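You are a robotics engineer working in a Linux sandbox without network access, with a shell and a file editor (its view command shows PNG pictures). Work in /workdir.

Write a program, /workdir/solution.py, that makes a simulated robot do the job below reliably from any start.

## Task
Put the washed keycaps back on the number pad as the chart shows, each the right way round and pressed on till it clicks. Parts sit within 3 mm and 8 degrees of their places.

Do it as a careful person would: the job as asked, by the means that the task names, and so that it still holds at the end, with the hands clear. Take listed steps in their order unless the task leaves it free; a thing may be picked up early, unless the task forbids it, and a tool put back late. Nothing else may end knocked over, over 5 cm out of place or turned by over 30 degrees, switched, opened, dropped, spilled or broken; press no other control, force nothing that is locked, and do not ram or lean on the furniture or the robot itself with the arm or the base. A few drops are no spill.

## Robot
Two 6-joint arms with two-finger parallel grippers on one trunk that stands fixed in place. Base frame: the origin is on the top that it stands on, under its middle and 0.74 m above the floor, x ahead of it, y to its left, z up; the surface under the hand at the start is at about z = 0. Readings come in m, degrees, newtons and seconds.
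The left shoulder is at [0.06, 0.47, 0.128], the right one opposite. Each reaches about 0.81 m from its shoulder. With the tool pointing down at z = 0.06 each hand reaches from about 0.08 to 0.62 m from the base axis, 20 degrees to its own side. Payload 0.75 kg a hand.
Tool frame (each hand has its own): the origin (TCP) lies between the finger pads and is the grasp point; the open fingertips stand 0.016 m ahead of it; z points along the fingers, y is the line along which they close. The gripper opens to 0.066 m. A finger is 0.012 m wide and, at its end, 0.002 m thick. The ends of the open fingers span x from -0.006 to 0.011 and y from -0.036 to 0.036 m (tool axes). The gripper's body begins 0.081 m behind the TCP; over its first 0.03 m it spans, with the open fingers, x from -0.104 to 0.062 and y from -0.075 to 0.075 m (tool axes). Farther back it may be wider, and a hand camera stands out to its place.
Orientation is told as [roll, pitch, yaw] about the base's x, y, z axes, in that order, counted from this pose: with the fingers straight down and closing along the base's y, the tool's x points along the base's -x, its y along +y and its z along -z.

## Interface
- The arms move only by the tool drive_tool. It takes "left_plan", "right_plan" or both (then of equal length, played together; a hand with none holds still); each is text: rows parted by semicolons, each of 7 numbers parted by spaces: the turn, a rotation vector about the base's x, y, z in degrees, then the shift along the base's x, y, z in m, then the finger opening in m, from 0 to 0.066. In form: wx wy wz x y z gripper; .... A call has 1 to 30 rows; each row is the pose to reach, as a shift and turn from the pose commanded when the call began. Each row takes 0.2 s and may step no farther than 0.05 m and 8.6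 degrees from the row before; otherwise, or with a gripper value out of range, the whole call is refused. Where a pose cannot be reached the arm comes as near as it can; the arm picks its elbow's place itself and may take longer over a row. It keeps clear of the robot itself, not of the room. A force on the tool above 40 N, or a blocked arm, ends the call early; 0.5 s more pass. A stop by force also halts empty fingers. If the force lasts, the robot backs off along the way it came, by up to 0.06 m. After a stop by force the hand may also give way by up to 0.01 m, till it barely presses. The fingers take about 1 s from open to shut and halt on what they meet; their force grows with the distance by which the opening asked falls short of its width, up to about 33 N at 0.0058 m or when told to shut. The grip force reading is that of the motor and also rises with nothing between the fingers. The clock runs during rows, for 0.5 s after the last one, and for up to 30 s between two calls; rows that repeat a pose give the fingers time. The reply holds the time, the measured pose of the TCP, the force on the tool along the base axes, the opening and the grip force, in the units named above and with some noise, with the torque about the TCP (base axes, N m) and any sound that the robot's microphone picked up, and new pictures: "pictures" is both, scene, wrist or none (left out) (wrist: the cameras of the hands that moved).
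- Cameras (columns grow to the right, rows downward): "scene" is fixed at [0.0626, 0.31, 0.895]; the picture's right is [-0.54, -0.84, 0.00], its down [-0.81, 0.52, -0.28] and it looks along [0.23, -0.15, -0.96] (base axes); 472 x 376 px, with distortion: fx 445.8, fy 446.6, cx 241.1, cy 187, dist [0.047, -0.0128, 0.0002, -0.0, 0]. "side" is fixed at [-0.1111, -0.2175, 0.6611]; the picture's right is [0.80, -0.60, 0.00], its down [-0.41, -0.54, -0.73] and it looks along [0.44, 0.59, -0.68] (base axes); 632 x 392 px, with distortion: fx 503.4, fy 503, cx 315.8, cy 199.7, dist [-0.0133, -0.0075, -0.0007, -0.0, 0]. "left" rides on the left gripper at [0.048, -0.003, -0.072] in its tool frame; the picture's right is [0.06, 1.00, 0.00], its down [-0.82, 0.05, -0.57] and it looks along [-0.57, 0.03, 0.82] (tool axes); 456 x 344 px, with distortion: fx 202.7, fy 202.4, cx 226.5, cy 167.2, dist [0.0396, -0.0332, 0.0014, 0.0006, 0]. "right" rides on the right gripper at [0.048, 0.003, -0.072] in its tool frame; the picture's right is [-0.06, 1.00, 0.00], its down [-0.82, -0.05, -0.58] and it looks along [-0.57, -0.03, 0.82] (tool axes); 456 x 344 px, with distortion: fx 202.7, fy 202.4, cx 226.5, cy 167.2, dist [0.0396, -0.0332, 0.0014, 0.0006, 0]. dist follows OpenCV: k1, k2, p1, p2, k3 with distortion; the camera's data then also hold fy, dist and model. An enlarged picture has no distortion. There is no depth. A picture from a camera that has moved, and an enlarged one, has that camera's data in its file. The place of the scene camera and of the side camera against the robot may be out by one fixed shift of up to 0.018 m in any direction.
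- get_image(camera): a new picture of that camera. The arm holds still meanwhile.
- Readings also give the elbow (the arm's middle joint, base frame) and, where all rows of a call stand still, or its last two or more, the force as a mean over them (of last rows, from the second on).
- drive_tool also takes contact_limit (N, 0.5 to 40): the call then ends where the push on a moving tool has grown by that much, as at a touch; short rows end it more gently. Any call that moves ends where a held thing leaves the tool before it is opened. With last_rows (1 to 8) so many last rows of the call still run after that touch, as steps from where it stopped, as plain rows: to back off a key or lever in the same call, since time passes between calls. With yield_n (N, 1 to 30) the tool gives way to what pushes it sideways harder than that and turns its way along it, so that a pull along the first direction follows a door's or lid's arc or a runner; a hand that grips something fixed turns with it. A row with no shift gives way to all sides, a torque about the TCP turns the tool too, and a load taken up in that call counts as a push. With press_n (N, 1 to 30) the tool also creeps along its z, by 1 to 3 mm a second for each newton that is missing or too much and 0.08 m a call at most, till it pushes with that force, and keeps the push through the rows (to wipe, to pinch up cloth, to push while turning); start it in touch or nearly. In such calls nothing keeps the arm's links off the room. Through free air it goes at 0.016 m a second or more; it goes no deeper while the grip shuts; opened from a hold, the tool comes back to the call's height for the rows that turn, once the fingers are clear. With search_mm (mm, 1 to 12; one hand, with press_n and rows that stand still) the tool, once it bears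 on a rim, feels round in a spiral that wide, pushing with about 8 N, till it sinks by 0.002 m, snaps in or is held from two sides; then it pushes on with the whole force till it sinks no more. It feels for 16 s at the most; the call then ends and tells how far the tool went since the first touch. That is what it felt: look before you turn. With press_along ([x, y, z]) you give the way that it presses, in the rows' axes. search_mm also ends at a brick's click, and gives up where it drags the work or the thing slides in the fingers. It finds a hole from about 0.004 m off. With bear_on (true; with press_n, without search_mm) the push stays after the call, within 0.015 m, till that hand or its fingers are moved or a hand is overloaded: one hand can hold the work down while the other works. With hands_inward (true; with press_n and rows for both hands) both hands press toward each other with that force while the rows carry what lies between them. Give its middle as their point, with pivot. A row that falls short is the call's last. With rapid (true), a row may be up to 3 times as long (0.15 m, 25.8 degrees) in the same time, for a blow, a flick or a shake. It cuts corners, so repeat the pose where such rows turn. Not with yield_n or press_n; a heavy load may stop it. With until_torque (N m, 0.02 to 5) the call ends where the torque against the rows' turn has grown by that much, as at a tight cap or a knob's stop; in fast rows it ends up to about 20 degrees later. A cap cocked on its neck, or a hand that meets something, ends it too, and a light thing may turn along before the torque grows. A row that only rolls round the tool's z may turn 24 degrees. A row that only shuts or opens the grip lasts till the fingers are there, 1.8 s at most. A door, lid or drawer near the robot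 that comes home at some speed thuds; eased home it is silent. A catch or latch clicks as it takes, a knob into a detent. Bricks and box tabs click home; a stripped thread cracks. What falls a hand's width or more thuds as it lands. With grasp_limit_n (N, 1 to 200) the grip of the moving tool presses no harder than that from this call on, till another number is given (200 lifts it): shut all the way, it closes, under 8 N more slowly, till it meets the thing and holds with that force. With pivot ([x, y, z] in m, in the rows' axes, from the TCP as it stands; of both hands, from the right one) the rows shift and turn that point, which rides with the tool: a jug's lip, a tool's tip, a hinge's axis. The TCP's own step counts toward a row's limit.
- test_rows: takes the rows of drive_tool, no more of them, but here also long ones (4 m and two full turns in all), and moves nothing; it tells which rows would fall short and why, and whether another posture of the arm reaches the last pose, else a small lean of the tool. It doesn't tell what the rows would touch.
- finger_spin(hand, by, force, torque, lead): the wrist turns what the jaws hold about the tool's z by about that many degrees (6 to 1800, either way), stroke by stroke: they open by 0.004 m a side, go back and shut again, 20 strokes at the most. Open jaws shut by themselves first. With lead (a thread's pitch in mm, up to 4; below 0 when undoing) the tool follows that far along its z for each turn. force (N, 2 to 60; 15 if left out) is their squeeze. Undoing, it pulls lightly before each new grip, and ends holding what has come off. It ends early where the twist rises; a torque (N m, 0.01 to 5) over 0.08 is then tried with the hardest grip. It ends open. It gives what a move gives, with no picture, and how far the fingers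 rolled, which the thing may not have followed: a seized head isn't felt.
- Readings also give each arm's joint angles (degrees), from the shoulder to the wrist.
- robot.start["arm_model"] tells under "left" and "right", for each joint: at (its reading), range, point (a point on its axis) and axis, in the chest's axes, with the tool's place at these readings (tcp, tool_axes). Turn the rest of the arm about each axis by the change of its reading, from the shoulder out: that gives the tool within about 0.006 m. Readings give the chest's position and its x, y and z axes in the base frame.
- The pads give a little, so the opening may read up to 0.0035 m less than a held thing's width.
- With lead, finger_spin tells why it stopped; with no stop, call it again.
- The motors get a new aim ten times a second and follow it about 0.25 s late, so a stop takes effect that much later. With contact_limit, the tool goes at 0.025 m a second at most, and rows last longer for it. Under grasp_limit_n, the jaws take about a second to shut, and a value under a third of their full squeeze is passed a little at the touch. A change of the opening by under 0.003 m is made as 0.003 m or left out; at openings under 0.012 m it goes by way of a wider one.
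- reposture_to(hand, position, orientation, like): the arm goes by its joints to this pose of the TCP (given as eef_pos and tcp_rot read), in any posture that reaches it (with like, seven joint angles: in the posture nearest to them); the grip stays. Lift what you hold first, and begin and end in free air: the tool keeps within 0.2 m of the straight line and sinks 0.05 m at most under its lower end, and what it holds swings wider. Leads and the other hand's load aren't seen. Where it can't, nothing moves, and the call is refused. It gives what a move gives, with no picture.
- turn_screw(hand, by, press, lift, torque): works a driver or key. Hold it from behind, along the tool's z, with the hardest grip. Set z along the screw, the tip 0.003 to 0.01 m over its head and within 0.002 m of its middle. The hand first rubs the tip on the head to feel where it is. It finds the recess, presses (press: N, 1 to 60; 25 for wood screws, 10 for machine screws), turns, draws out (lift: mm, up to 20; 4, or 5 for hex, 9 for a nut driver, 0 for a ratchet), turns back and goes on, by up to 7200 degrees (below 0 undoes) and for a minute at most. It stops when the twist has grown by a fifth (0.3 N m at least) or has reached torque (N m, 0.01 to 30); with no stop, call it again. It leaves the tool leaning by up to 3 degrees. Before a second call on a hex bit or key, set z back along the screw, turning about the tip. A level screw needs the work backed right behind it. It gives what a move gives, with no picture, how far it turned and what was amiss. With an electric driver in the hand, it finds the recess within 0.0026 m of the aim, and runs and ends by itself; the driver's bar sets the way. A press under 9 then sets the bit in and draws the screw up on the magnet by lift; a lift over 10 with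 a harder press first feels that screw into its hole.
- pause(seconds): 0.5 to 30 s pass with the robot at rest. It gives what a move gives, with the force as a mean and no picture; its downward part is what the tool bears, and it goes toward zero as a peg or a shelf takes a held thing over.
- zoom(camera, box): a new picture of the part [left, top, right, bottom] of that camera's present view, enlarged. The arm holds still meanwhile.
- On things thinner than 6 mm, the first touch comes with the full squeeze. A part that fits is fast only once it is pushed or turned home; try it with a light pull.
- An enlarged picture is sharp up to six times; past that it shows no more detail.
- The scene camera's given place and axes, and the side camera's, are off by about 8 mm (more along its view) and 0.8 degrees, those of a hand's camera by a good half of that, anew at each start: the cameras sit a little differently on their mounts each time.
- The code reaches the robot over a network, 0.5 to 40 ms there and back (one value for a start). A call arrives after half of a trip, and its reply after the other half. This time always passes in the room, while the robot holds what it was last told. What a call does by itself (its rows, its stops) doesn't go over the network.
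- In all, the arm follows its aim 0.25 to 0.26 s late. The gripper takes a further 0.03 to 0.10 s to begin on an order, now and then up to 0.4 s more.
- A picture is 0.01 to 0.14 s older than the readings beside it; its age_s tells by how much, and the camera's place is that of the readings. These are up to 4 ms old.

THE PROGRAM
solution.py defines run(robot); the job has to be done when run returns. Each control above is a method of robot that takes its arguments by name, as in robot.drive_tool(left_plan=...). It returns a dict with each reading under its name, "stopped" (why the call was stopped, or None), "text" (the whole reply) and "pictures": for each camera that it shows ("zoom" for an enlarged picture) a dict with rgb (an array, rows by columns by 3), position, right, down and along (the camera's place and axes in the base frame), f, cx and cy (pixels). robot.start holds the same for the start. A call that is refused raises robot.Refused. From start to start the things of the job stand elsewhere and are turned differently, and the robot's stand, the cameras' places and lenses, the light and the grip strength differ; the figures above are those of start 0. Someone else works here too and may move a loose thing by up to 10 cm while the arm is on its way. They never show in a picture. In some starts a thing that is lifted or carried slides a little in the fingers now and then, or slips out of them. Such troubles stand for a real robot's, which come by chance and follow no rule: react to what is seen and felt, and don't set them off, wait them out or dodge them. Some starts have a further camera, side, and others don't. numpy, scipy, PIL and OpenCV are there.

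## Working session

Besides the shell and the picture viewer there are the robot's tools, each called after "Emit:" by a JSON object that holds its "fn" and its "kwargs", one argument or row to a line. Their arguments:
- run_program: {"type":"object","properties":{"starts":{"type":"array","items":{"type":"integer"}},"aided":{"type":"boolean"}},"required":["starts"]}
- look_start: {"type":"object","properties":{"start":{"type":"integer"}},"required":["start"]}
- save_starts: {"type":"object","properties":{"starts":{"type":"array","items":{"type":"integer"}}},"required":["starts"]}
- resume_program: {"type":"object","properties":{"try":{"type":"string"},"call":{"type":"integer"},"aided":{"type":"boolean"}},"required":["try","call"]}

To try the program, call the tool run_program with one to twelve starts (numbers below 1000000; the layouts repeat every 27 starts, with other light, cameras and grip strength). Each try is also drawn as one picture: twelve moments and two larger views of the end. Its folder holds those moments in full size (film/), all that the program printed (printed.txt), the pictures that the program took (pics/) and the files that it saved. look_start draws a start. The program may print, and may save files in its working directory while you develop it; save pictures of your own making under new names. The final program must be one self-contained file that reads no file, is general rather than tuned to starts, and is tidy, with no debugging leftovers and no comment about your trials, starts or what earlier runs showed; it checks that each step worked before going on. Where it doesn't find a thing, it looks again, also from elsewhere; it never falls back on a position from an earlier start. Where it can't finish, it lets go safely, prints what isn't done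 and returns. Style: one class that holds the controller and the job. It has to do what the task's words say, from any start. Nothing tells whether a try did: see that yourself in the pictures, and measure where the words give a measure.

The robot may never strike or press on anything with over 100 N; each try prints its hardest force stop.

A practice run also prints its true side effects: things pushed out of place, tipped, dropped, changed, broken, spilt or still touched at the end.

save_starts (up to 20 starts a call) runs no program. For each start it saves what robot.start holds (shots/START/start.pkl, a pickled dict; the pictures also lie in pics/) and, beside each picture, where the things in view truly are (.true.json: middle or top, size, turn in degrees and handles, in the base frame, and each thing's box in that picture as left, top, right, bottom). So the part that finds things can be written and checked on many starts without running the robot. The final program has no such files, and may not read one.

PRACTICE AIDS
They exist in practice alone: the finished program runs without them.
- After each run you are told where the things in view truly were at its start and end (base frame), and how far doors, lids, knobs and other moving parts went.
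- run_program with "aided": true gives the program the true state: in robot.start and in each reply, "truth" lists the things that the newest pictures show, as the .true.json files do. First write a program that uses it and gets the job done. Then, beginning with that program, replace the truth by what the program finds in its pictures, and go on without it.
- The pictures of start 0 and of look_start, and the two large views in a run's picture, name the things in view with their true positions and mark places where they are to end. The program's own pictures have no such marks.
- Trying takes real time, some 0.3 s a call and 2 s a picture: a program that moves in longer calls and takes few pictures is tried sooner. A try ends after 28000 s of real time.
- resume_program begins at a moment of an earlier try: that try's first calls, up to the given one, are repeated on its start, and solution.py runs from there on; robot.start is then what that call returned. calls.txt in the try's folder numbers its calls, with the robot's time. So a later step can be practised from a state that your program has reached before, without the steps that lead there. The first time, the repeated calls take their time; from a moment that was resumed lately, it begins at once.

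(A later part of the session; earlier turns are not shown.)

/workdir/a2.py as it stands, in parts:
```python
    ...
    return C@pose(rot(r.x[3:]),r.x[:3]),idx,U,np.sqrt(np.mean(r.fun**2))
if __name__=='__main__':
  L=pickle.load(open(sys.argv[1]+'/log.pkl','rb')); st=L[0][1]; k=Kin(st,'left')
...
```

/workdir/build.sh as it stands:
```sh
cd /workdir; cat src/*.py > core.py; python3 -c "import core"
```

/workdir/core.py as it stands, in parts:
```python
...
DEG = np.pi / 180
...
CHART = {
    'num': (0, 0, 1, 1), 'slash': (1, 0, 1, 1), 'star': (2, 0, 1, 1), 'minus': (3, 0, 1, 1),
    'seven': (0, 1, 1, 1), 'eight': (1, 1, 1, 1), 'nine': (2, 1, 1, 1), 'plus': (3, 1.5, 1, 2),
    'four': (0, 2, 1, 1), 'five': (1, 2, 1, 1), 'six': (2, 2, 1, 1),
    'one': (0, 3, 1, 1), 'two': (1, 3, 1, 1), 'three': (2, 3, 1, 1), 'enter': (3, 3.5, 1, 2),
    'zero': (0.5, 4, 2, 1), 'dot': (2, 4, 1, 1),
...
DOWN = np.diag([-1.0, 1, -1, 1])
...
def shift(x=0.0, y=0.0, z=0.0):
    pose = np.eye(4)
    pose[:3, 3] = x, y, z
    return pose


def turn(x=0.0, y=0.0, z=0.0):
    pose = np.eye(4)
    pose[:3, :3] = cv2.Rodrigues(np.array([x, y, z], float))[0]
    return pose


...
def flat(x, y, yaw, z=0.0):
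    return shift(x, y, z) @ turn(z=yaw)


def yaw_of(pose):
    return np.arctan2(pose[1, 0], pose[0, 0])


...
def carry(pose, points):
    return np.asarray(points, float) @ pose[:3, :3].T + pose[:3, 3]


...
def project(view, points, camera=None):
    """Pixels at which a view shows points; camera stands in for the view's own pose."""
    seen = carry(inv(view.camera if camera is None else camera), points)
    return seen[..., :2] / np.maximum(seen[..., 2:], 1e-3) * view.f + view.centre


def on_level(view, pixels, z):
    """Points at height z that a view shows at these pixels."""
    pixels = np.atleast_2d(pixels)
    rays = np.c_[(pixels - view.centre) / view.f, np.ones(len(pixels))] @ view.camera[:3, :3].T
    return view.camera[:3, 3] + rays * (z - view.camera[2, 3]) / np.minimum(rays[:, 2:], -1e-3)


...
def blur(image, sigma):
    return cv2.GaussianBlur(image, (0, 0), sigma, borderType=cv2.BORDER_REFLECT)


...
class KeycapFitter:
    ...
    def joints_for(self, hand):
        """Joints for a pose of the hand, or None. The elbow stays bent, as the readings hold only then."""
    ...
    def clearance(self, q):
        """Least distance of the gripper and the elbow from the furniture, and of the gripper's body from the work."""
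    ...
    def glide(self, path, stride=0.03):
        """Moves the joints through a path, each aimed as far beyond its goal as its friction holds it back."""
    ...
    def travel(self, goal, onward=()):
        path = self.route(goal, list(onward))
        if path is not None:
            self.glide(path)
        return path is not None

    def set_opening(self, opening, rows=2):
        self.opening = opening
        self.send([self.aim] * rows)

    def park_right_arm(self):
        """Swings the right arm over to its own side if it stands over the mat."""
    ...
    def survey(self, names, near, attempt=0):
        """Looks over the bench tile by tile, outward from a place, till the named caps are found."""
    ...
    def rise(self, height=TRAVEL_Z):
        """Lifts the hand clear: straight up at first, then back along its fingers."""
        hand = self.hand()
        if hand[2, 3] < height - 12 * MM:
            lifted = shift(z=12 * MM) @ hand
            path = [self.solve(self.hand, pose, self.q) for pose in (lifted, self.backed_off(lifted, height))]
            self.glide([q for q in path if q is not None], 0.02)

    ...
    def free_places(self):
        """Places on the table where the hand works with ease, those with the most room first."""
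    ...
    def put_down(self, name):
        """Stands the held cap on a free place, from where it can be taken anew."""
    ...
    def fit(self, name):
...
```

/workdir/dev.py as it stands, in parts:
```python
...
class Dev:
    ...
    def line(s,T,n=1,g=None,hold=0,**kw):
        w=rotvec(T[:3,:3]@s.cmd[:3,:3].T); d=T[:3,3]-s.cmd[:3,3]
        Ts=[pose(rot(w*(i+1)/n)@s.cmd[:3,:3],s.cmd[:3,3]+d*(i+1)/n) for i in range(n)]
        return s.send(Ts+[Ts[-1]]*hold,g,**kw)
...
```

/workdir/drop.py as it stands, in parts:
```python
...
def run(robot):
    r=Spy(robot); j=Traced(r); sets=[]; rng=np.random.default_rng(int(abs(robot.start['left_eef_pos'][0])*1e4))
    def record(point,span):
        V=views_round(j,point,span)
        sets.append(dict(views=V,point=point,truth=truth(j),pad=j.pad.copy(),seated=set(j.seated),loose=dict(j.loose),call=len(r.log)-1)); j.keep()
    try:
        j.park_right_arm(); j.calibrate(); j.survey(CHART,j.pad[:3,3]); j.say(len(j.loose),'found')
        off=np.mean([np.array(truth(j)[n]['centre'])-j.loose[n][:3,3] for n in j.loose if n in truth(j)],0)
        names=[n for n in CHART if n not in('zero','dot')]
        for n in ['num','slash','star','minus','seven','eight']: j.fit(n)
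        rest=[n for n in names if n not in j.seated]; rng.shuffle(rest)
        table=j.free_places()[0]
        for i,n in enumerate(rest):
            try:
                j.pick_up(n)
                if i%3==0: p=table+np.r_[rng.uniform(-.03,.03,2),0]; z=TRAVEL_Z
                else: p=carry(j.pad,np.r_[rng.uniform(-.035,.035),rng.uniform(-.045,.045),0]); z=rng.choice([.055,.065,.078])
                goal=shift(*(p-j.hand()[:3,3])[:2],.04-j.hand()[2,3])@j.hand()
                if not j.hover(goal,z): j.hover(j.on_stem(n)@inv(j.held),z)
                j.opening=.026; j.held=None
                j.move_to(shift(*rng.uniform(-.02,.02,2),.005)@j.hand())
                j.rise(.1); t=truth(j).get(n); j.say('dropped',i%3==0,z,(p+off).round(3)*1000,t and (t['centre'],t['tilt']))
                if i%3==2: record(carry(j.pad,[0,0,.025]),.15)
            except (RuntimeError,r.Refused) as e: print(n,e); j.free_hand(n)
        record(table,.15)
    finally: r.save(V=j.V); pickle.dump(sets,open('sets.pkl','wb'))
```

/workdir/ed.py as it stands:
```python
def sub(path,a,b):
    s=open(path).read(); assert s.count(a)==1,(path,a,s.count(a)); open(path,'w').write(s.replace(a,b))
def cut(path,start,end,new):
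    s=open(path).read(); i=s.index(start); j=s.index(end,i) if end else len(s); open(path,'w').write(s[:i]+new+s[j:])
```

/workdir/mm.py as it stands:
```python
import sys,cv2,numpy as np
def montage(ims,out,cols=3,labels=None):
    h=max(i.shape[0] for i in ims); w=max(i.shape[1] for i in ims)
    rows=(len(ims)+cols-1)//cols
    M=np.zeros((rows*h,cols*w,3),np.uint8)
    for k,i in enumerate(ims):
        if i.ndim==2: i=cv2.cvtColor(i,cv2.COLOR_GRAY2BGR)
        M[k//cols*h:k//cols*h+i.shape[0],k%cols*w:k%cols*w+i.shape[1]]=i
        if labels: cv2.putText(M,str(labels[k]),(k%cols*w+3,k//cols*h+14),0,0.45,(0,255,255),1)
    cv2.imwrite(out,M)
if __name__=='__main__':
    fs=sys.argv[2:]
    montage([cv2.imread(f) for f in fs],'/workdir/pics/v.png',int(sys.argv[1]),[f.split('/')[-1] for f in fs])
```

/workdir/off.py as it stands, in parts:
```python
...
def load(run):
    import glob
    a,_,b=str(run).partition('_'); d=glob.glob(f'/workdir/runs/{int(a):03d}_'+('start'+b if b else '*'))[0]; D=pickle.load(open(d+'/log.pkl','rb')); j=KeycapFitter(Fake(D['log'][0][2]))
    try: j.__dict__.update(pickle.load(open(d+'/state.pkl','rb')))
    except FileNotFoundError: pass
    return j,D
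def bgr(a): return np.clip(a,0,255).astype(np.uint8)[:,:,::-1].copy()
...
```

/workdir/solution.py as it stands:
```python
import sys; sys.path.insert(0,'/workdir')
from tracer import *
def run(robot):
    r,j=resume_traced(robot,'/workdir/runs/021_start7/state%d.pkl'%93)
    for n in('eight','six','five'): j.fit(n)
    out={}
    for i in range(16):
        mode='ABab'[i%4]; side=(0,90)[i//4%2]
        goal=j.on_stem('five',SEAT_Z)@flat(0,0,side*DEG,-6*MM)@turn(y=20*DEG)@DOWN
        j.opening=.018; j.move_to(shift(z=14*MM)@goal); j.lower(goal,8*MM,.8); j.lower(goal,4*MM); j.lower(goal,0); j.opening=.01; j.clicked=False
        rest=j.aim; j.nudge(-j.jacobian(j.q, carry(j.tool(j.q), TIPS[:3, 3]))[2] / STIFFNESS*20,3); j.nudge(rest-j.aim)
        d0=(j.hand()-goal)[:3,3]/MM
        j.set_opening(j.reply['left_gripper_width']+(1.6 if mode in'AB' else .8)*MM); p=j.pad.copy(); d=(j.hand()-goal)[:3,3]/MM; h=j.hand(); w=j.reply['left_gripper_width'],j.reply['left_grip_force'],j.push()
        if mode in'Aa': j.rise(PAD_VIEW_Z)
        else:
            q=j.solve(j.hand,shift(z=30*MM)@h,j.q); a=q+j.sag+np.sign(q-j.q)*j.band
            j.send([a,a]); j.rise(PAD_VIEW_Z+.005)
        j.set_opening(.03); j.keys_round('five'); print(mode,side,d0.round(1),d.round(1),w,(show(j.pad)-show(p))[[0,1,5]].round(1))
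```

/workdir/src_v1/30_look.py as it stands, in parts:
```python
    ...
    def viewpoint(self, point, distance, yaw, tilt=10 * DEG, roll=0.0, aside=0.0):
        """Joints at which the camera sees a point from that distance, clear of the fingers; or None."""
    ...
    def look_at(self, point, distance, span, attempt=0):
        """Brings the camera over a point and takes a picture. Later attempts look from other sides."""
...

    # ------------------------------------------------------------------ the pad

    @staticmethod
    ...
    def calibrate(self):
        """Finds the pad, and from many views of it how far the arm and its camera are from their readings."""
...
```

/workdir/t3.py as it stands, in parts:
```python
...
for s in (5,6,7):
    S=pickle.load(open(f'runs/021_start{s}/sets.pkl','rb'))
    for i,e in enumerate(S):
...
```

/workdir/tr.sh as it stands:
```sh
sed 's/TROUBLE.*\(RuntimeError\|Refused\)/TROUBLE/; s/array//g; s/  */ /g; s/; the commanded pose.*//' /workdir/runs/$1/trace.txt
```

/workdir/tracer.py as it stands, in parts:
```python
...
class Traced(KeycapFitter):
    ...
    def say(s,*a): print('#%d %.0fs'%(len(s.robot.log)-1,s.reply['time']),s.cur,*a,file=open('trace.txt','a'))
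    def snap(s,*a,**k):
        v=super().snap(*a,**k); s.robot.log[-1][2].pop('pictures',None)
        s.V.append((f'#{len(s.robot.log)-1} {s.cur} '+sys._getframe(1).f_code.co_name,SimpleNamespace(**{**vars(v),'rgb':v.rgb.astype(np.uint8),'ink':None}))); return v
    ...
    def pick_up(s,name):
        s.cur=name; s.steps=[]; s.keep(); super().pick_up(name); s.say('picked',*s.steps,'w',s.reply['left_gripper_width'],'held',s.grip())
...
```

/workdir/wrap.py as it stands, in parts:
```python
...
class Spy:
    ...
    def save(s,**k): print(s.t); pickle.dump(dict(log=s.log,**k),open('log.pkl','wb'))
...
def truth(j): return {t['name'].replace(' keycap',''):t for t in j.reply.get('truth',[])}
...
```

View /workdir/pics/v.png

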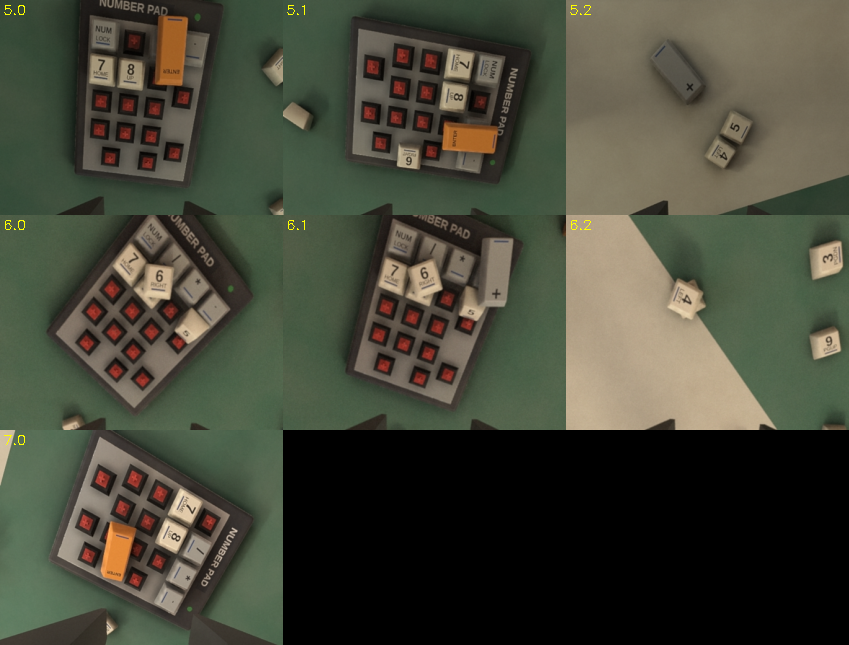

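```bash
cd /workdir && python3 - <<'E'
from ed import *
sub('src/30_look.py','''    # ------------------------------------------------------------------ the pad
''','''    def look_round(self, point, distance, span):
        """Pictures of a point from above and from up to four sides."""
        views = [self.look_at(point, distance, span)]
        yaw = yaw_of(self.hand() @ DOWN)
        for tilt, aside in ((-25, 0), (0, 0.55), (25, 0), (0, -0.55)):
            for share, swing in itertools.product((1, 0.6), (0, 25, -25)):
                q = self.viewpoint(point, distance, yaw + swing * DEG, (10 + share * tilt) * DEG, 0, share * aside)
                if q is not None and self.travel(q):
                    views.append(self.snap(point, span))
                    break
        return [view for view in views if view]

    # ------------------------------------------------------------------ the pad
''')
E
sh build.sh
cat > tumble.py <<'E'
import sys; sys.path.insert(0,'/workdir')
from tracer import *
def pack(V): return [SimpleNamespace(**{**vars(v),'rgb':v.rgb.astype(np.uint8),'ink':None}) for v in V]
def tumble(j,n,p,roll,rng):
    """pick with a lean, release rolled by so many degrees over p"""
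    grips=j.grips
    j.grips=lambda name:sorted(grips(name),key=lambda e:e[0]-14*np.hypot(*e[1][:2,2]))
    try: j.pick_up(n)
    finally: del j.grips
    best=None
    for yaw in range(0,360,20):
        for lean in range(-100,101,10):
            hand=turn(z=yaw*DEG)@turn(y=lean*DEG)@DOWN; cap=hand@j.held
            tilt=np.arccos(cap[2,2])/DEG
            if abs(tilt-roll)>12: continue
            hand[:3,3]=p+[0,0,.0+max(0,abs(lean)-45)*.0014]
            q=j.joints_for(hand); up=j.joints_for(shift(z=.05)@hand)
            if q is None or up is None or min(j.clearance(q),j.clearance(up))<.008: continue
            c=abs(lean)+rng.uniform(0,20)
            if best is None or c<best[0]: best=c,q,up
    if best is None or not j.travel(best[2],[best[1]]): j.say('no way'); j.put_down(n); return
    j.glide([best[1]]); j.held=None; j.set_opening(j.opening+.014); j.glide([best[2]])
    t=truth(j).get(n); j.say('tumbled',roll,p.round(3)*1000,t and (t['centre'],t['tilt']))
def run(robot):
    r=Spy(robot); j=Traced(r); sets=[]; rng=np.random.default_rng(int(abs(robot.start['left_eef_pos'][0])*1e4))
    keep=j.keep; Traced.keep=lambda s:None
    def record(point,span,dist,name):
        V=pack(j.look_round(point,dist,span))
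        sets.append(dict(name=name,views=V,point=point,truth=truth(j),pad=j.pad.copy(),seated=set(j.seated),loose=dict(j.loose),call=len(r.log)-1,off=off))
    try:
        j.park_right_arm(); j.calibrate(); j.survey(CHART,j.pad[:3,3]); j.say(len(j.loose),'found'); keep()
        off=np.mean([np.array(truth(j)[n]['centre'])+[0,0,.006]-j.loose[n][:3,3] for n in j.loose if n in truth(j)],0)
        for n in ['seven','eight','four','five']: j.fit(n)
        rest=[n for n in CHART if n not in j.seated and n not in('zero','dot','seven','eight','four','five') and n in j.loose]; rng.shuffle(rest)
        taken=[]
        for i,n in enumerate(rest):
            try:
                if i in(2,5,8): p=carry(j.pad,np.r_[rng.uniform(-.025,.025),(i-5)/3*.028,.048])
                else:
                    P=[p for p in j.free_places()[:70] if all(norm(p-t)>.045 for t in taken)]; p=P[rng.integers(min(len(P),10))]; taken.append(p); p=p+[0,0,.02]
                tumble(j,n,p,135 if i%3==1 or i==5 else 85,rng)
            except (RuntimeError,r.Refused,ValueError) as e:
                j.say('TROUBLE',e); j.held=None; j.rise()
        keep(); j.cur='tiles'
        T=truth(j); a=len(j.V); j.loose.pop(rest[0],None); j.survey(['none'],j.pad[:3,3])
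        sets.append(dict(name='tiles',views=[v for _,v in j.V[a:]],truth={**T,**truth(j)},pad=j.pad.copy(),seated=set(j.seated),loose=dict(j.loose),off=off)); T=sets[-1]['truth']
        record(carry(j.pad,[0,0,.025]),.15,.22,'pad')
        for n in rest:
            if n in T and (T[n]['tilt']>5 or T[n]['centre'][2]>.01): record(np.array(T[n]['centre'])-off,.07,.19,n)
    finally: j.V.clear(); r.save(V=[]); pickle.dump(sets,open('sets.pkl','wb'))
E
cp tumble.py solution.py
```

```text
(no output)
```

Emit:
{"fn": "run_program", "kwargs": {
  "starts": [8,9],
  "aided": true
}}

```text
start 8: the program ran to its end; ended at 686 s after 557 calls; force stops 0; side effects: none; picture: runs/034_start8/film.png
truly, at the start (base frame, m): number pad middle [0.305, 0.2, 0.011], turned -90.0 degrees; num keycap middle [0.216, 0.409, 0.006], turned 68.0 degrees; slash keycap middle [0.204, 0.278, 0.006], turned 58.0 degrees; star keycap middle [0.418, 0.004, 0.006], turned 60.0 degrees; minus keycap middle [0.269, 0.065, 0.006], turned -137.0 degrees; seven keycap middle [0.164, 0.082, 0.006], turned 21.0 degrees; eight keycap middle [0.381, 0.374, 0.006], turned -130.0 degrees; nine keycap middle [0.148, 0.355, 0.006], turned -7.0 degrees; plus keycap middle [0.404, 0.239, 0.006], turned 45.0 degrees; four keycap middle [0.247, 0.367, 0.006], turned -102.0 degrees; five keycap middle [0.376, 0.034, 0.006], turned -60.0 degrees; six keycap middle [0.365, 0.09, 0.006], turned -58.0 degrees; one keycap middle [0.369, 0.297, 0.006], turned 12.0 degrees; two keycap middle [0.181, -0.017, 0.006], turned -37.0 degrees; three keycap middle [0.227, 0.121, 0.006], turned -53.0 degrees; enter keycap middle [0.44, 0.33, 0.006], turned -74.0 degrees
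truly, at the end (base frame, m): number pad middle [0.304, 0.201, 0.011], turned -90.0 degrees; num keycap middle [0.215, 0.192, 0.006], turned 87.0 degrees; slash keycap middle [0.357, 0.346, 0.008], turned -167.0 degrees; star keycap middle [0.18, 0.193, 0.006], turned 89.0 degrees; minus keycap middle [0.345, 0.374, 0.006], turned 90.0 degrees; seven keycap middle [0.317, 0.23, 0.029], turned -89.0 degrees; eight keycap middle [0.317, 0.211, 0.029], turned -90.0 degrees; nine keycap middle [0.139, 0.125, 0.008], turned 152.0 degrees; plus keycap middle [0.291, 0.319, 0.008], turned 68.0 degrees; four keycap middle [0.298, 0.23, 0.029], turned -90.0 degrees; five keycap middle [0.118, 0.174, 0.006], turned 0.0 degrees; six keycap middle [0.373, 0.333, 0.008], turned 68.0 degrees; one keycap middle [0.373, 0.286, 0.006], turned -1.0 degrees; two keycap middle [-0.04, 0.089, 0.006], turned 117.0 degrees; three keycap middle [0.319, 0.315, 0.006], turned 87.0 degrees; enter keycap middle [0.135, 0.092, 0.006], turned -121.0 degrees
Cap "five" needs another try: its socket does not find the stem
{'drive_tool': [307, 668.2314212322235], 'test_rows': [101, 31.498092889785767], 'zoom': [149, 124.73233246803284]}

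start 9: the program ran to its end; ended at 1183 s after 927 calls; force stops 1, the hardest at 46 N; side effects: none; picture: runs/034_start9/film.png
truly, at the start (base frame, m): number pad middle [0.305, 0.15, 0.011], turned -90.0 degrees; num keycap middle [0.099, 0.265, 0.006], turned -48.0 degrees; slash keycap middle [0.388, 0.224, 0.006], turned -80.0 degrees; star keycap middle [0.286, 0.028, 0.006], turned -75.0 degrees; minus keycap middle [0.173, 0.202, 0.006], turned -157.0 degrees; seven keycap middle [0.178, 0.083, 0.006], turned 75.0 degrees; eight keycap middle [0.299, 0.242, 0.006], turned -139.0 degrees; nine keycap middle [0.233, 0.285, 0.006], turned -9.0 degrees; plus keycap middle [0.426, 0.049, 0.006], turned 33.0 degrees; four keycap middle [0.261, 0.359, 0.006], turned 159.0 degrees; five keycap middle [0.413, 0.138, 0.006], turned 154.0 degrees; six keycap middle [0.362, 0.031, 0.006], turned 33.0 degrees; one keycap middle [0.328, 0.354, 0.006], turned 82.0 degrees; two keycap middle [0.164, 0.007, 0.006], turned 174.0 degrees; three keycap middle [0.319, 0.073, 0.006], turned 159.0 degrees; enter keycap middle [0.455, 0.33, 0.006], turned 102.0 degrees
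truly, at the end (base frame, m): number pad middle [0.309, 0.123, 0.016], turned 6.0 degrees; num keycap middle [0.358, 0.263, 0.006], turned -31.0 degrees; slash keycap middle [0.332, 0.375, 0.008], turned -71.0 degrees; star keycap middle [0.355, 0.376, 0.008], turned 165.0 degrees; minus keycap middle [0.317, 0.314, 0.006], turned 90.0 degrees; seven keycap middle [0.28, 0.135, 0.033], turned 6.0 degrees; eight keycap middle [0.298, 0.137, 0.033], turned 6.0 degrees; nine keycap middle [0.357, 0.401, 0.008], turned -39.0 degrees; plus keycap middle [0.13, 0.114, 0.006], turned 60.0 degrees; four keycap middle [0.281, 0.116, 0.034], turned 6.0 degrees; five keycap middle [0.396, 0.092, 0.008], turned -96.0 degrees; six keycap middle [0.16, 0.184, 0.006], turned 179.0 degrees; one keycap middle [0.181, 0.228, 0.008], turned -33.0 degrees; two keycap middle [0.207, 0.211, 0.006], turned 136.0 degrees; three keycap middle [0.316, 0.07, 0.006], turned 157.0 degrees; enter keycap middle [0.148, 0.079, 0.006], turned -131.0 degrees
Cap "five" needs another try: it does not click on
{'test_rows': [199, 67.87799167633057], 'drive_tool': [427, 1182.576827764511], 'zoom': [301, 246.6387403011322]}
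```

```bash
cd /workdir; for s in 8 9; do sh tr.sh 034_start$s | grep -E "tumbled|TROUBLE|no way|press|found|stopped" | cut -c1-170; done
```

```text
#89 86s 17 found
#112 116s seven press True 28.3[ 1 -2 15] 27.2[ 1 -1 23] 27.8[ 0 -1 1]
#136 144s eight press True 26.8[ 0 -1 15] 26.0[ 3 -3 23] 26.2[ 2 -1 6]
#158 172s four press True 27.5[ 1 0 18] 27.6[0 0 3]
#213 236s five TROUBLE: its socket does not find the stem | 
#235 272s nine tumbled 85 [153. 122. 20.] ([0.139, 0.125, 0.008], 100)
#246 286s enter no way
#271 323s num tumbled 85 [269. 209. 48.] ([0.215, 0.192, 0.006], 0)
#285 343s slash tumbled 85 [355. 345. 20.] ([0.356, 0.353, 0.008], 100)
#295 359s minus no way
#319 403s two tumbled 135 [297. 178. 48.] ([-0.04, 0.089, 0.006], 0)
#337 433s plus tumbled 85 [322. 286. 20.] ([0.329, 0.32, 0.017], 100)
#347 450s star no way
 #366 478.6 stopped in row 4 (left hand): the held thing left the tool; the commanded p {}
#366 479s one TROUBLE stopped in row 4 (left hand): the held thing left the tool
#376 494s three no way
#399 536s six tumbled 135 [386. 274. 20.] ([0.373, 0.333, 0.008], 100)
#94 87s 17 found
#115 115s seven press True 24.9[ 3 -3 13] 25.0[ 0 -1 4]
#141 146s eight press True 28.3[ 1 -2 16] 27.2[ 2 -4 22] 27.6[ 1 -1 2]
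#170 184s four press True 28.8[-1 2 15] 28.6[ 0 -1 25] 28.5[ 1 -2 24] 27.7[ 1 -5 26] 28.1[-2 1 4]
#196 220s five press False 26.7[ 2 -2 17] 26.6[ 2 -3 21] 26.4[ 4 -6 28] 26.3[ 2 -3 28] 26.7[0 0 7]
#198 223s five TROUBLE: it does not click on | 
#542 691s three TROUBLE it is nowhere to be seen
#552 706s plus no way
#574 743s one tumbled 85 [268. 176. 48.] ([0.181, 0.228, 0.008], 100)
#589 767s nine tumbled 85 [350. 392. 20.] ([0.351, 0.387, 0.008], 100)
#598 781s minus no way
#617 811s six no way
#641 852s enter tumbled 85 [169. 64. 20.] ([0.148, 0.079, 0.006], 180)
#651 868s slash no way
 #657 881.3 stopped in row 4 (left hand): the force on the tool passed its limit at 46 {}
#657 881s slash TROUBLE stopped in row 4 (left hand): the force on the tool passed its limit at 46 N (the readings are from after the stop)
#673 908s two tumbled 85 [324. 178. 48.] ([0.207, 0.211, 0.006], 180)
#688 932s num tumbled 85 [340. 243. 20.] ([0.358, 0.263, 0.006], 180)
#700 953s star no way
```

```bash
cd /workdir && for s in 8 9; do sh tr.sh 034_start$s | grep -E " (four|five) " | cut -c1-300; done; python3 - <<'E'
import pickle,numpy as np
D=pickle.load(open('runs/034_start9/log.pkl','rb'))
last=None
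for k,(f,a,x) in enumerate(D['log']):
    t=[t for t in x.get('truth',[]) if t['name']=='number pad']
    if t:
        c=(t[0]['centre'],t[0]['yaw'],t[0]['tilt'])
        if c!=last and k>150: print(k,f,c,x.get('left_gripper_width'),x.get('left_ft_force'))
        last=c
E
```

```text
#148 161s four picked 4.0:(-0.8 -0.3 4.9)2N 0.0:(-0.9 -0.1 -0.7)2N w 0.016 held (([-0.2, -0. , -6.7, -0.2, 20. , -0. ]), 1)
#153 165s four held (([-0.3, -0. , -6.6, -0.1, 20. , -0.2]), 1) pad [296.64 202.07 -90.4 ]
#156 169s four slip True 6.5:(-0.5 0.0 8.0)2N 2.8:(0.7 -0.4 2.6)2N -2.4:(-0.0 -0.5 -2.2)2N
#158 172s four press True 27.5[ 1 0 18] 27.6[0 0 3]
#160 176s four let go 0.0156 [(0.0176, 0.0, [0, 0, 1]), (0.0176, 0.1, [0, 0, -2])] ([0.298, 0.23, 0.029], 0) ([0.298, 0.23, 0.029], 0)
#161 176s four done pad [296.74 202.03 -90.23]
#170 187s five picked 4.0:(-0.4 0.2 4.3)1N 0.0:(-1.2 1.5 -3.1)0N w 0.0168 held (([ -1.4, 0. , -10.5, 0. , 0.1, -0.3]), 0)
#175 192s five held (([ -1.7, 0.1, -10.7, 0. , 0.1, 0.1]), 0) pad [296.73 202. -90.15]
#184 203s five slip False 6.5:(1.0 -0.4 7.1)3N 2.8:(0.8 -0.5 2.1)4N 1.6:(-0.2 -0.2 1.7)1N -2.4:(-0.1 0.0 0.8)10N 1.3:(-0.2 0.0 0.6)9N 1.1:(-0.9 0.1 -0.7)5N -1.7:(-0.8 -0.0 -0.8)9N -0.3:(-0.8 -0.0 -0.8)9N -0.3:(-0.8 -0.1 -0.8)12N
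#190 209s five held (([ -1.7, 0. , -10.7, 0. , 0.1, 0.1]), 0) pad [296.98 202.13 -90.19]
#198 218s five slip False 6.5:(-0.6 -0.3 5.6)2N 2.8:(0.0 -0.5 2.2)1N -2.4:(-0.4 -0.7 1.2)9N 1.7:(-0.5 -0.7 1.0)9N 1.5:(-1.1 0.3 -0.9)5N -1.9:(-1.0 0.3 -0.9)8N -0.4:(-1.0 0.3 -1.0)9N -0.5:(-1.0 0.2 -1.0)7N
#204 224s five held (([ -1.8, 0. , -10.6, 0. , 0.1, 0.1]), 0) pad [296.88 202.24 -90.14]
#212 234s five slip False 6.5:(0.4 -0.1 5.9)1N 2.8:(0.3 -0.4 3.0)1N -2.4:(0.1 -1.0 1.4)8N 1.9:(-1.0 -1.1 -0.3)3N -1.3:(-1.0 -1.0 -0.6)5N -0.1:(-1.0 -0.7 -0.8)7N -0.3:(-1.0 -0.7 -0.8)8N -0.3:(-1.1 -0.7 -0.8)7N
#213 236s five TROUBLE: its socket does not find the stem | 
#220 248s five let go 0.016 [(0.0192, 0.1, [0, 0, 1]), (0.0192, 0.0, [0, -1, -2])] ([0.119, 0.173, 0.007], 6) ([0.119, 0.174, 0.006], 0)
#154 163s four picked 4.0:(-0.3 -0.2 3.7)0N 0.0:(-0.1 -0.4 0.8)1N 0.0:(-0.3 -0.2 0.5)2N w 0.016 held (([-1. , -0. , -6.3, -0.2, 20.4, -0.3]), 2)
#159 170s four held (([-0.5, -0.1, -6.5, -0.1, 20.4, -0.7]), 2) pad [297.69 151.37 -90.18]
#165 177s four slip True 6.5:(0.6 -1.3 6.8)2N 2.8:(-1.1 -1.0 2.8)2N 1.6:(-1.3 0.2 0.9)0N 0.8:(-1.3 0.5 -0.2)0N -2.4:(-1.0 0.7 -0.7)4N -1.7:(0.1 -0.2 -1.5)4N
#170 184s four press True 28.8[-1 2 15] 28.6[ 0 -1 25] 28.5[ 1 -2 24] 27.7[ 1 -5 26] 28.1[-2 1 4]
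#172 188s four let go 0.0154 [(0.0173, 0.0, [-1, -1, 1]), (0.0173, 0.0, [0, -1, -2])] ([0.299, 0.179, 0.029], 0) ([0.299, 0.194, 0.029], 0)
#173 188s four done pad [295.16 166.67 -94.28]
#182 199s five picked 4.0:(-0.3 0.6 4.1)2N 0.0:(-0.2 0.5 -1.0)2N w 0.0163 held (([ 0.6, -0. , -8.9, -0.1, -0.1, 0.2]), -1)
#188 210s five held (([ 0.5, -0.4, -8.3, -0.1, -0.1, -0.2]), -1) pad [295.25 165.98 -94.3 ]
#191 214s five slip True 6.5:(0.0 -0.2 7.3)0N 2.8:(0.0 -0.2 3.7)2N -2.4:(-0.3 -0.4 -2.0)2N
#196 220s five press False 26.7[ 2 -2 17] 26.6[ 2 -3 21] 26.4[ 4 -6 28] 26.3[ 2 -3 28] 26.7[0 0 7]
#198 223s five let go 0.016 [(0.019, 0.1, [0, 0, 7]), (0.0188, 0.0, [0, -1, -6])] ([0.297, 0.174, 0.03], 1) ([0.295, 0.174, 0.078], 3)
#198 223s five TROUBLE: it does not click on | 
164 drive_tool ([0.304, 0.151, 0.011], -89.0, 0) 0.016 [-2.7, 3.1, 4.2]
165 drive_tool ([0.305, 0.15, 0.011], -90.0, 0) 0.016 [-2.0, 2.7, 4.3]
171 drive_tool ([0.305, 0.151, 0.011], -91.0, 0) 0.0173 [-0.7, -0.7, 1.3]
172 drive_tool ([0.303, 0.165, 0.011], -94.0, 0) 0.0173 [0.5, -1.4, -1.9]
191 drive_tool ([0.302, 0.165, 0.011], -94.0, 0) 0.0163 [0.5, -1.3, 2.3]
198 drive_tool ([0.301, 0.165, 0.058], -94.0, 1) 0.0188 [0.3, -0.9, -5.5]
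200 drive_tool ([0.316, 0.113, 0.016], 13.0, 6) 0.0258 [-2.2, 4.1, 0.1]
610 drive_tool ([0.316, 0.114, 0.017], 12.0, 5) 0.0258 [1.9, -0.8, 1.6]
612 drive_tool ([0.315, 0.115, 0.016], 11.0, 5) 0.0258 [-1.8, 3.2, 1.3]
613 drive_tool ([0.315, 0.115, 0.017], 11.0, 5) 0.0256 [0.5, -0.9, 1.9]
615 drive_tool ([0.315, 0.116, 0.017], 11.0, 6) 0.0256 [-1.4, 0.3, 3.0]
616 drive_tool ([0.314, 0.116, 0.017], 11.0, 5) 0.0167 [0.0, 0.5, 3.2]
617 drive_tool ([0.314, 0.116, 0.016], 12.0, 6) 0.0167 [0.0, -0.7, -1.9]
693 drive_tool ([0.309, 0.118, 0.018], 7.0, 7) 0.0249 [4.8, -3.6, 2.1]
695 drive_tool ([0.31, 0.118, 0.016], 6.0, 6) 0.0251 [-2.1, 3.4, 0.9]
696 drive_tool ([0.309, 0.119, 0.017], 6.0, 5) 0.0249 [-1.5, 1.4, 4.2]
697 drive_tool ([0.308, 0.12, 0.017], 6.0, 6) 0.0249 [-1.0, 0.9, 6.4]
698 drive_tool ([0.309, 0.121, 0.017], 6.0, 6) 0.0247 [-2.2, 0.4, 8.8]
699 drive_tool ([0.309, 0.123, 0.016], 6.0, 5) 0.0167 [-2.6, 2.0, 5.9]
700 drive_tool ([0.309, 0.123, 0.016], 6.0, 6) 0.0167 [-3.6, 4.4, -0.6]
```

```bash
cd /workdir && cat > t3.py <<'E'
from off import *
ims=[];lab=[]
for s in (8,9):
    S=pickle.load(open(f'runs/034_start{s}/sets.pkl','rb'))
    for i,e in enumerate(S):
        t=e['truth'].get(e['name'])
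        print(s,i,e['name'],len(e['views']),t and (t['centre'],t['yaw'],t['tilt']))
        if t: 
            for v in e['views'][:2]: ims.append(bgr(v.rgb)[70:280,120:340]); lab.append(f'{s}.{i} '+e['name'])
montage([cv2.resize(i,None,fx=.7,fy=.7,interpolation=cv2.INTER_AREA) for i in ims],'pics/v.png',6,lab)
E
python3 t3.py
```

```text
8 0 tiles 46 None
8 1 pad 4 None
8 2 nine 5 ([0.139, 0.125, 0.008], 152.0, 100)
8 3 slash 3 ([0.357, 0.346, 0.008], -167.0, 100)
8 4 plus 4 ([0.291, 0.319, 0.008], 68.0, 100)
8 5 six 5 ([0.373, 0.333, 0.008], 68.0, 100)
9 0 tiles 46 None
9 1 pad 5 None
9 2 one 4 ([0.181, 0.228, 0.008], -33.0, 100)
9 3 nine 5 ([0.357, 0.401, 0.008], -39.0, 100)
9 4 enter 4 ([0.148, 0.079, 0.006], -131.0, 180)
9 5 slash 5 ([0.332, 0.375, 0.008], -71.0, 100)
9 6 two 4 ([0.207, 0.211, 0.006], 136.0, 180)
9 7 num 5 ([0.358, 0.263, 0.006], -31.0, 180)
9 8 star 5 ([0.355, 0.376, 0.008], 165.0, 100)
```

View /workdir/pics/v.png

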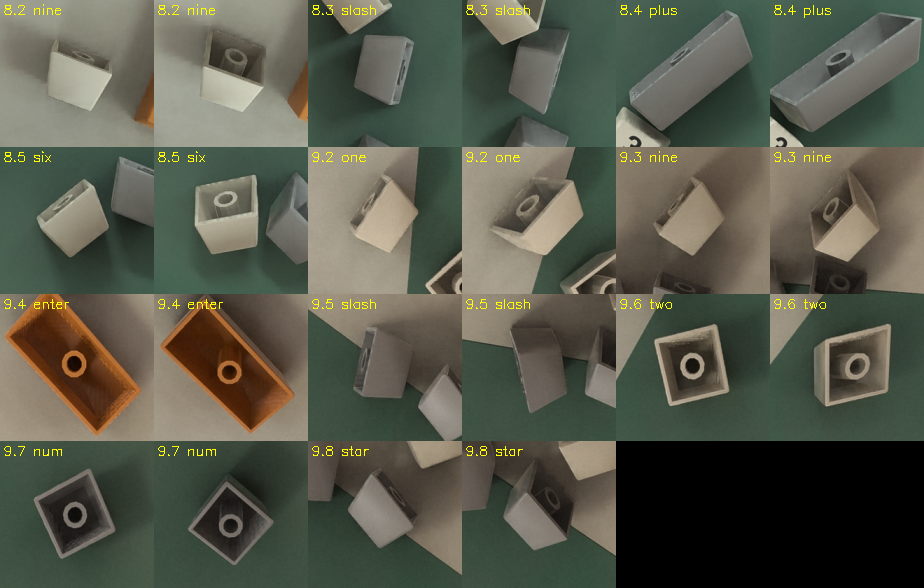

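```bash
cd /workdir && cat > sh1.py <<'E'
from off import *
TOP_WIDTH=14*MM
QUADRANTS=np.array([[1,1],[-1,1],[-1,-1],[1,-1]])
def corners(name,TOP_WIDTH=TOP_WIDTH,CAP_WIDTH=CAP_WIDTH,CAP_HEIGHT=CAP_HEIGHT):
    return np.array([[*signs*(width+EXTRA[name])/2,z] for width,z in((CAP_WIDTH,-CAP_HEIGHT),(TOP_WIDTH,0)) for signs in QUADRANTS])
CORNERS={n:corners(n) for n in CHART}
FACES=np.array([(i,(i+1)%4,i+4) for i in range(4)]+[(2,1,0),(4,5,6)])
EDGES=np.array([e for i in range(4) for e in((i,(i+1)%4,i,4),(i+4,(i+1)%4+4,i,5),(i,i+4,(i-1)%4,i))])
MIDDLE=shift(z=-CAP_HEIGHT/2)
NOISE=.015
def edge_field(view):
    light=blur(np.log(view.rgb+15),max(.25*MM/view.pixel,.7))
    slope=(cv2.Sobel(light,-1,1,0)+1j*cv2.Sobel(light,-1,0,1))/8*max(.35*MM/view.pixel,1)
    doubled=(slope**2).mean(2)
    reach=int(1.2*MM/view.pixel)*2+1
    doubled/=cv2.dilate(np.abs(doubled),np.ones((reach,reach),np.uint8))**.5*(np.abs(doubled)**.5+1e-9)+NOISE**2
    return np.dstack([doubled.real,doubled.imag]).astype(np.float32)
def outline_scores(view,C,poses,sigma):
    field=blur(view.edges,sigma/view.pixel)*np.hypot(1,sigma/(.35*MM))
    pixels=project(view,C@poses[:,:3,:3].transpose(0,2,1)+poses[:,None,:3,3])
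    points=(pixels@[1,1j]).astype(np.complex64)
    a,b,c=points[:,FACES].transpose(2,0,1)
    facing=((b-a)*np.conj(c-a)).imag>0
    start,run=points[:,EDGES[:,0]],points[:,EDGES[:,1]]-points[:,EDGES[:,0]]
    weights=np.array([0,1,.6])[facing[:,EDGES[:,2:]].sum(2)]*np.abs(run)
    samples=(start[...,None]+run[...,None]*np.linspace(.1,.9,6,dtype=np.float32)).reshape(len(poses),-1)
    found=cv2.remap(field.astype(np.float32),samples.real.copy(),samples.imag.copy(),cv2.INTER_LINEAR).view(np.complex64).reshape(len(poses),12,-1)
    along=-(found.mean(2)*np.conj(run/(np.abs(run)+1e-6))**2).real
    return (weights*np.tanh(along*2)).sum(1)/weights.sum(1)
def resting(name):
    taper=np.arctan((CAP_WIDTH-TOP_WIDTH)/2/CAP_HEIGHT)
    out=[]
    for tilt,n in((np.pi/2+taper,24),(np.pi,12 if EXTRA[name].any() else 6),(0,12 if EXTRA[name].any() else 6)):
        lie=(turn(y=tilt) if EXTRA[name][1] else turn(x=tilt))@inv(MIDDLE)
        out+=[flat(0,0,k*15*DEG,-carry(lie,CORNERS[name])[:,2].min())@lie for k in range(n)]
    return np.array(out)
rng=np.random.default_rng(0)
def climb(views,name,poses,free,C=None):
    C=CORNERS[name] if C is None else C
    for sigma in np.repeat([1.2,.8,.5,.3],3)*MM:
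        steps=np.zeros((len(poses),30,6)); steps[:,1:,list(free)]=rng.normal(0,.6*sigma,(len(poses),29,len(free)))
        trials=np.repeat(poses@MIDDLE,30,0); steps=steps.reshape(-1,6)
        trials[:,:3,3]+=steps[:,:3]; trials[:,:3,:3]=Rotation.from_rotvec(steps[:,3:]/(10*MM)).as_matrix()@trials[:,:3,:3]
        trials=trials@inv(MIDDLE)
        scores=np.mean([outline_scores(v,C,trials,sigma) for v in views],0).reshape(len(poses),-1)
        poses=trials.reshape(len(poses),-1,4,4)[np.arange(len(poses)),scores.argmax(1)]
    o=np.argsort(-scores.max(1)); return scores.max(1)[o],poses[o]
def prep(v):
    v=SimpleNamespace(**vars(v)); v.rgb=v.rgb.astype(np.float32); v.edges=edge_field(v); return v
def candidates(views,name,keep=40,avoid=None):
    view=views[0]
    size=np.hypot(*view.edges.transpose(2,0,1)); s=6*MM/view.pixel
    busy=blur(size,s)-norm(blur(view.edges,s),axis=2)
    step=max(1,round(2*MM/view.pixel)); rows,cols=np.nonzero(busy[::step,::step]>np.median(busy)+.012)
    places=on_level(view,np.c_[cols,rows]*step,8*MM)*[1,1,0]
    if avoid: places=places[avoid(places)]
    if not len(places): return np.zeros(0),np.zeros((0,4,4))
    R=resting(name); best=[]
    for r in R:
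        P=np.repeat(r[None],len(places),0); P[:,:3,3]+=places
        best.append(np.mean([outline_scores(v,CORNERS[name],P,1.2*MM) for v in views],0))
    best=np.array(best); out=[]
    for k in np.argsort(-best.ravel())[:3000]:
        i,p=np.unravel_index(k,best.shape)
        if sum(norm(places[p]-q)<8*MM for q,_ in out)<(5 if len(views)==1 else 15): out.append((places[p],shift(*places[p])@R[i]))
        if len(out)==keep: break
    candidates.n=len(places)
    return climb(views,name,np.array([p for _,p in out]),LEVEL)
def draw(v,name,pose,im=None,col=(0,0,255)):
    im=bgr(v.rgb) if im is None else im; p=project(v,carry(pose,CORNERS[name]))
    for a,b,_,_ in EDGES: cv2.line(im,tuple((p[a]*16).astype(int)),tuple((p[b]*16).astype(int)),col,1,cv2.LINE_AA,4)
    return im
def tilt(p): return np.arccos(np.clip(p[2,2],-1,1))/DEG
if __name__=='__main__':
  ims=[];lab=[];fits=[]
  for s in (8,9):
    for e in pickle.load(open(f'runs/034_start{s}/sets.pkl','rb'))[2:]:
        n=e['name']; V=[prep(v) for v in e['views']]; t=time.time()
        sc,P=candidates(V,n,avoid=lambda p:norm(p[:,:2]-e['point'][:2],axis=1)<.012)
        other=[(round(a,2),round(tilt(p))) for a,p in zip(sc,P) if p[:3,2]@P[0][:3,2]<.9][:1]
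        print(s,n,'%.2f'%sc[0],round(tilt(P[0])),e['truth'][n]['tilt'],((P[0]@MIDDLE)[:3,3]-e['point'])/MM,other,candidates.n,'%.1fs'%(time.time()-t))
        fits.append((V,n,P[0]))
        for v in V[:2]: ims.append(draw(v,n,P[0])[70:280,120:340]); lab.append(n)
  montage([cv2.resize(i,None,fx=.7,fy=.7,interpolation=cv2.INTER_AREA) for i in ims],'pics/v.png',6,lab)
  for d in ((14,18,11.8),(13.6,18,11.8),(14.4,18,11.8),(14,17.7,11.8),(14,18.3,11.8),(14,18,11.5),(14,18,12.1)):
    print(d,np.mean([climb(V,n,p[None],PARALLEL,corners(n,*np.array(d)*MM))[0][0] for V,n,p in fits]).round(3))
E
python3 sh1.py
```

```text
8 nine 0.71 100 100 [-1.33  0.25  0.09] [(np.float64(0.36), 0)] 123 1.0s
8 slash 0.78 100 100 [ 0.68 -0.96  0.09] [(np.float64(0.39), 180)] 103 0.6s
8 plus 0.56 100 100 [ 3.37 -0.97  0.09] [(np.float64(0.34), 180)] 14 0.9s
8 six 0.77 100 100 [ 0.47 -0.11  0.09] [(np.float64(0.41), 180)] 101 1.0s
9 one 0.70 100 100 [0.14 0.39 0.09] [(np.float64(0.36), 180)] 58 0.8s
9 nine 0.68 100 100 [-0.16 -0.6   0.09] [(np.float64(0.36), 180)] 121 1.0s
9 enter 0.77 180 180 [-0.42  0.63  0.1 ] [(np.float64(0.59), 100)] 120 1.0s
9 slash 0.66 100 100 [ 0.38 -0.49  0.09] [(np.float64(0.3), 100)] 111 1.0s
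9 two 0.85 180 180 [-0.17  0.07  0.1 ] [(np.float64(0.52), 0)] 120 0.9s
9 num 0.79 180 180 [ 0.18 -0.79  0.1 ] [(np.float64(0.44), 0)] 123 1.1s
9 star 0.76 100 100 [-0.37 -0.11  0.09] [(np.float64(0.35), 180)] 87 1.0s
(14, 18, 11.8) 0.788
(13.6, 18, 11.8) 0.8
(14.4, 18, 11.8) 0.764
(14, 17.7, 11.8) 0.802
(14, 18.3, 11.8) 0.758
(14, 18, 11.5) 0.778
(14, 18, 12.1) 0.78
```

View /workdir/pics/v.png

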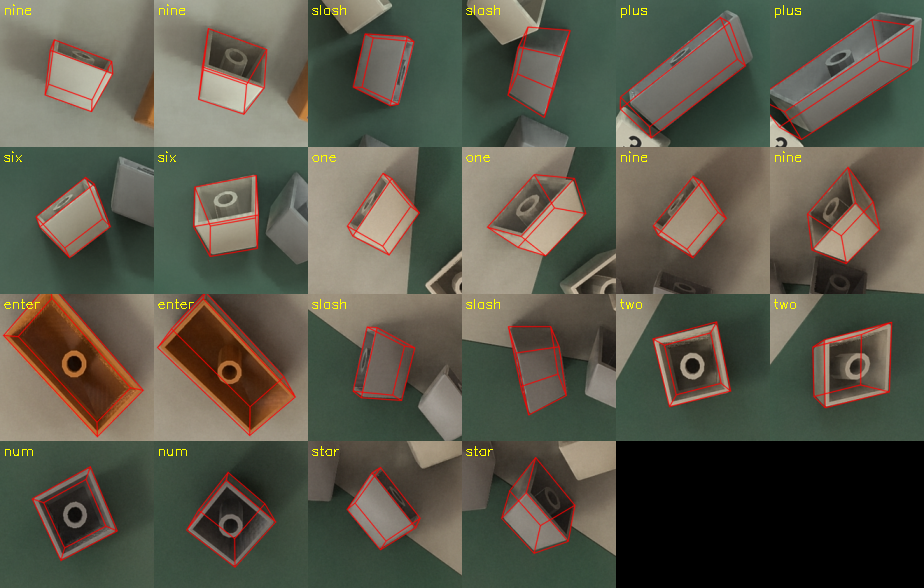

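```bash
cd /workdir && sed -i 's/^TOP_WIDTH=14\*MM/TOP_WIDTH=13.7*MM/; s|s=6\*MM/view.pixel|s=(6*MM+EXTRA[name].max()/3)/view.pixel|' sh1.py && cat > sh2.py <<'E'
from sh1 import *
ims=[];lab=[]
for s in (8,9):
  e=pickle.load(open(f'runs/034_start{s}/sets.pkl','rb'))[0]
  T={n:(np.array(t['centre'])-e['off'],t['tilt']) for n,t in e['truth'].items() if n in CHART}
  T.update({n:(e['loose'][n][:3,3],0) for n in('zero','dot') if n in e['loose']})
  tp=e['truth']['number pad']; pad=flat(*(np.array(tp['centre'])-e['off'])[:2],tp['yaw']*DEG)
  for name in('one','plus'):
    res=[];t=time.time()
    def avoid(p):
        l=np.abs(carry(inv(pad),p)[:,:2]); return (l>PAD_HALF+.004).any(1)
    for i,v in enumerate(e['views']):
        v=prep(v); sc,P=candidates([v],name,avoid=avoid); got=[]
        for a,p in zip(sc,P):
            c=(p@MIDDLE)[:3,3]
            if a>.35 and all(norm(c-g)>.01 for g in got):
                got.append(c); n=min(T,key=lambda n:norm((T[n][0]-c)[:2])); d=norm((T[n][0]-c)[:2])
                res.append((a,n if d<.008 else ('~'+n if d<.022 else '-'),round(tilt(p)),i,p))
    print(s,name,'%.1fs per tile'%((time.time()-t)/46))
    for n in T:
        if T[n][1]>5 and EXTRA[n].any()==EXTRA[name].any(): print('   ',n,T[n][1],' '.join('%.2f/%d'%(a,k) for a,m,k,_,_ in res if m==n))
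    bad=sorted([r for r in res if r[1]=='-'],key=lambda r:-r[0])
    print('    false',' '.join('%.2f'%r[0] for r in bad[:14]),'| near',' '.join('%.2f'%a for a in sorted([r[0] for r in res if r[1][0]=='~' or (r[1] in T and EXTRA[r[1]].any()!=EXTRA[name].any())])[::-1][:6]))
    for a,_,k,i,p in bad[:4]:
        v=prep(e['views'][i]); c=project(v,p[:3,3]); ims.append(cv2.getRectSubPix(draw(v,name,p),(130,130),tuple(c))); lab.append('%.2f'%a)
montage(ims,'pics/v.png',8,lab)
E
python3 sh2.py
```

```text
8 one 0.3s per tile
    slash 100 0.91/100 0.83/100
    nine 100 0.91/100 0.54/100 0.90/100
    six 100 0.93/100 0.56/100 0.91/100
    false 0.77 0.75 0.74 0.73 0.72 0.72 0.71 0.68 0.67 0.67 0.66 0.65 0.65 0.65 | near 0.72 0.71 0.70 0.67 0.66 0.65
8 plus 0.4s per tile
    plus 100 0.89/100 0.91/100 0.91/100
    false 0.78 0.76 0.75 0.74 0.73 0.72 0.71 0.70 0.69 0.69 0.69 0.69 0.68 0.68 | near 0.71 0.69 0.68 0.68 0.67 0.67
9 one 0.3s per tile
    num 180 0.93/180 0.96/180 0.94/180
    slash 100 0.74/100 0.84/100 0.81/100
    star 100 0.87/100 0.62/100 0.88/100
    seven 6 
    eight 6 
    nine 100 0.83/100 0.53/100 0.88/100
    four 6 
    five 100 0.91/100 0.93/100 0.93/100
    one 100 0.86/100 0.90/100 0.63/100 0.75/100
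    two 180 0.96/180 0.96/180 0.41/100 0.47/100 0.66/180
    false 0.77 0.73 0.72 0.71 0.70 0.67 0.66 0.65 0.64 0.63 0.63 0.63 0.62 0.61 | near 0.86 0.77 0.76 0.73 0.73 0.73
9 plus 0.3s per tile
    enter 180 0.86/180 0.87/180 0.87/180
    false 0.80 0.73 0.72 0.71 0.71 0.71 0.71 0.70 0.68 0.68 0.68 0.67 0.67 0.67 | near 0.83 0.80 0.80 0.77 0.75 0.74
```

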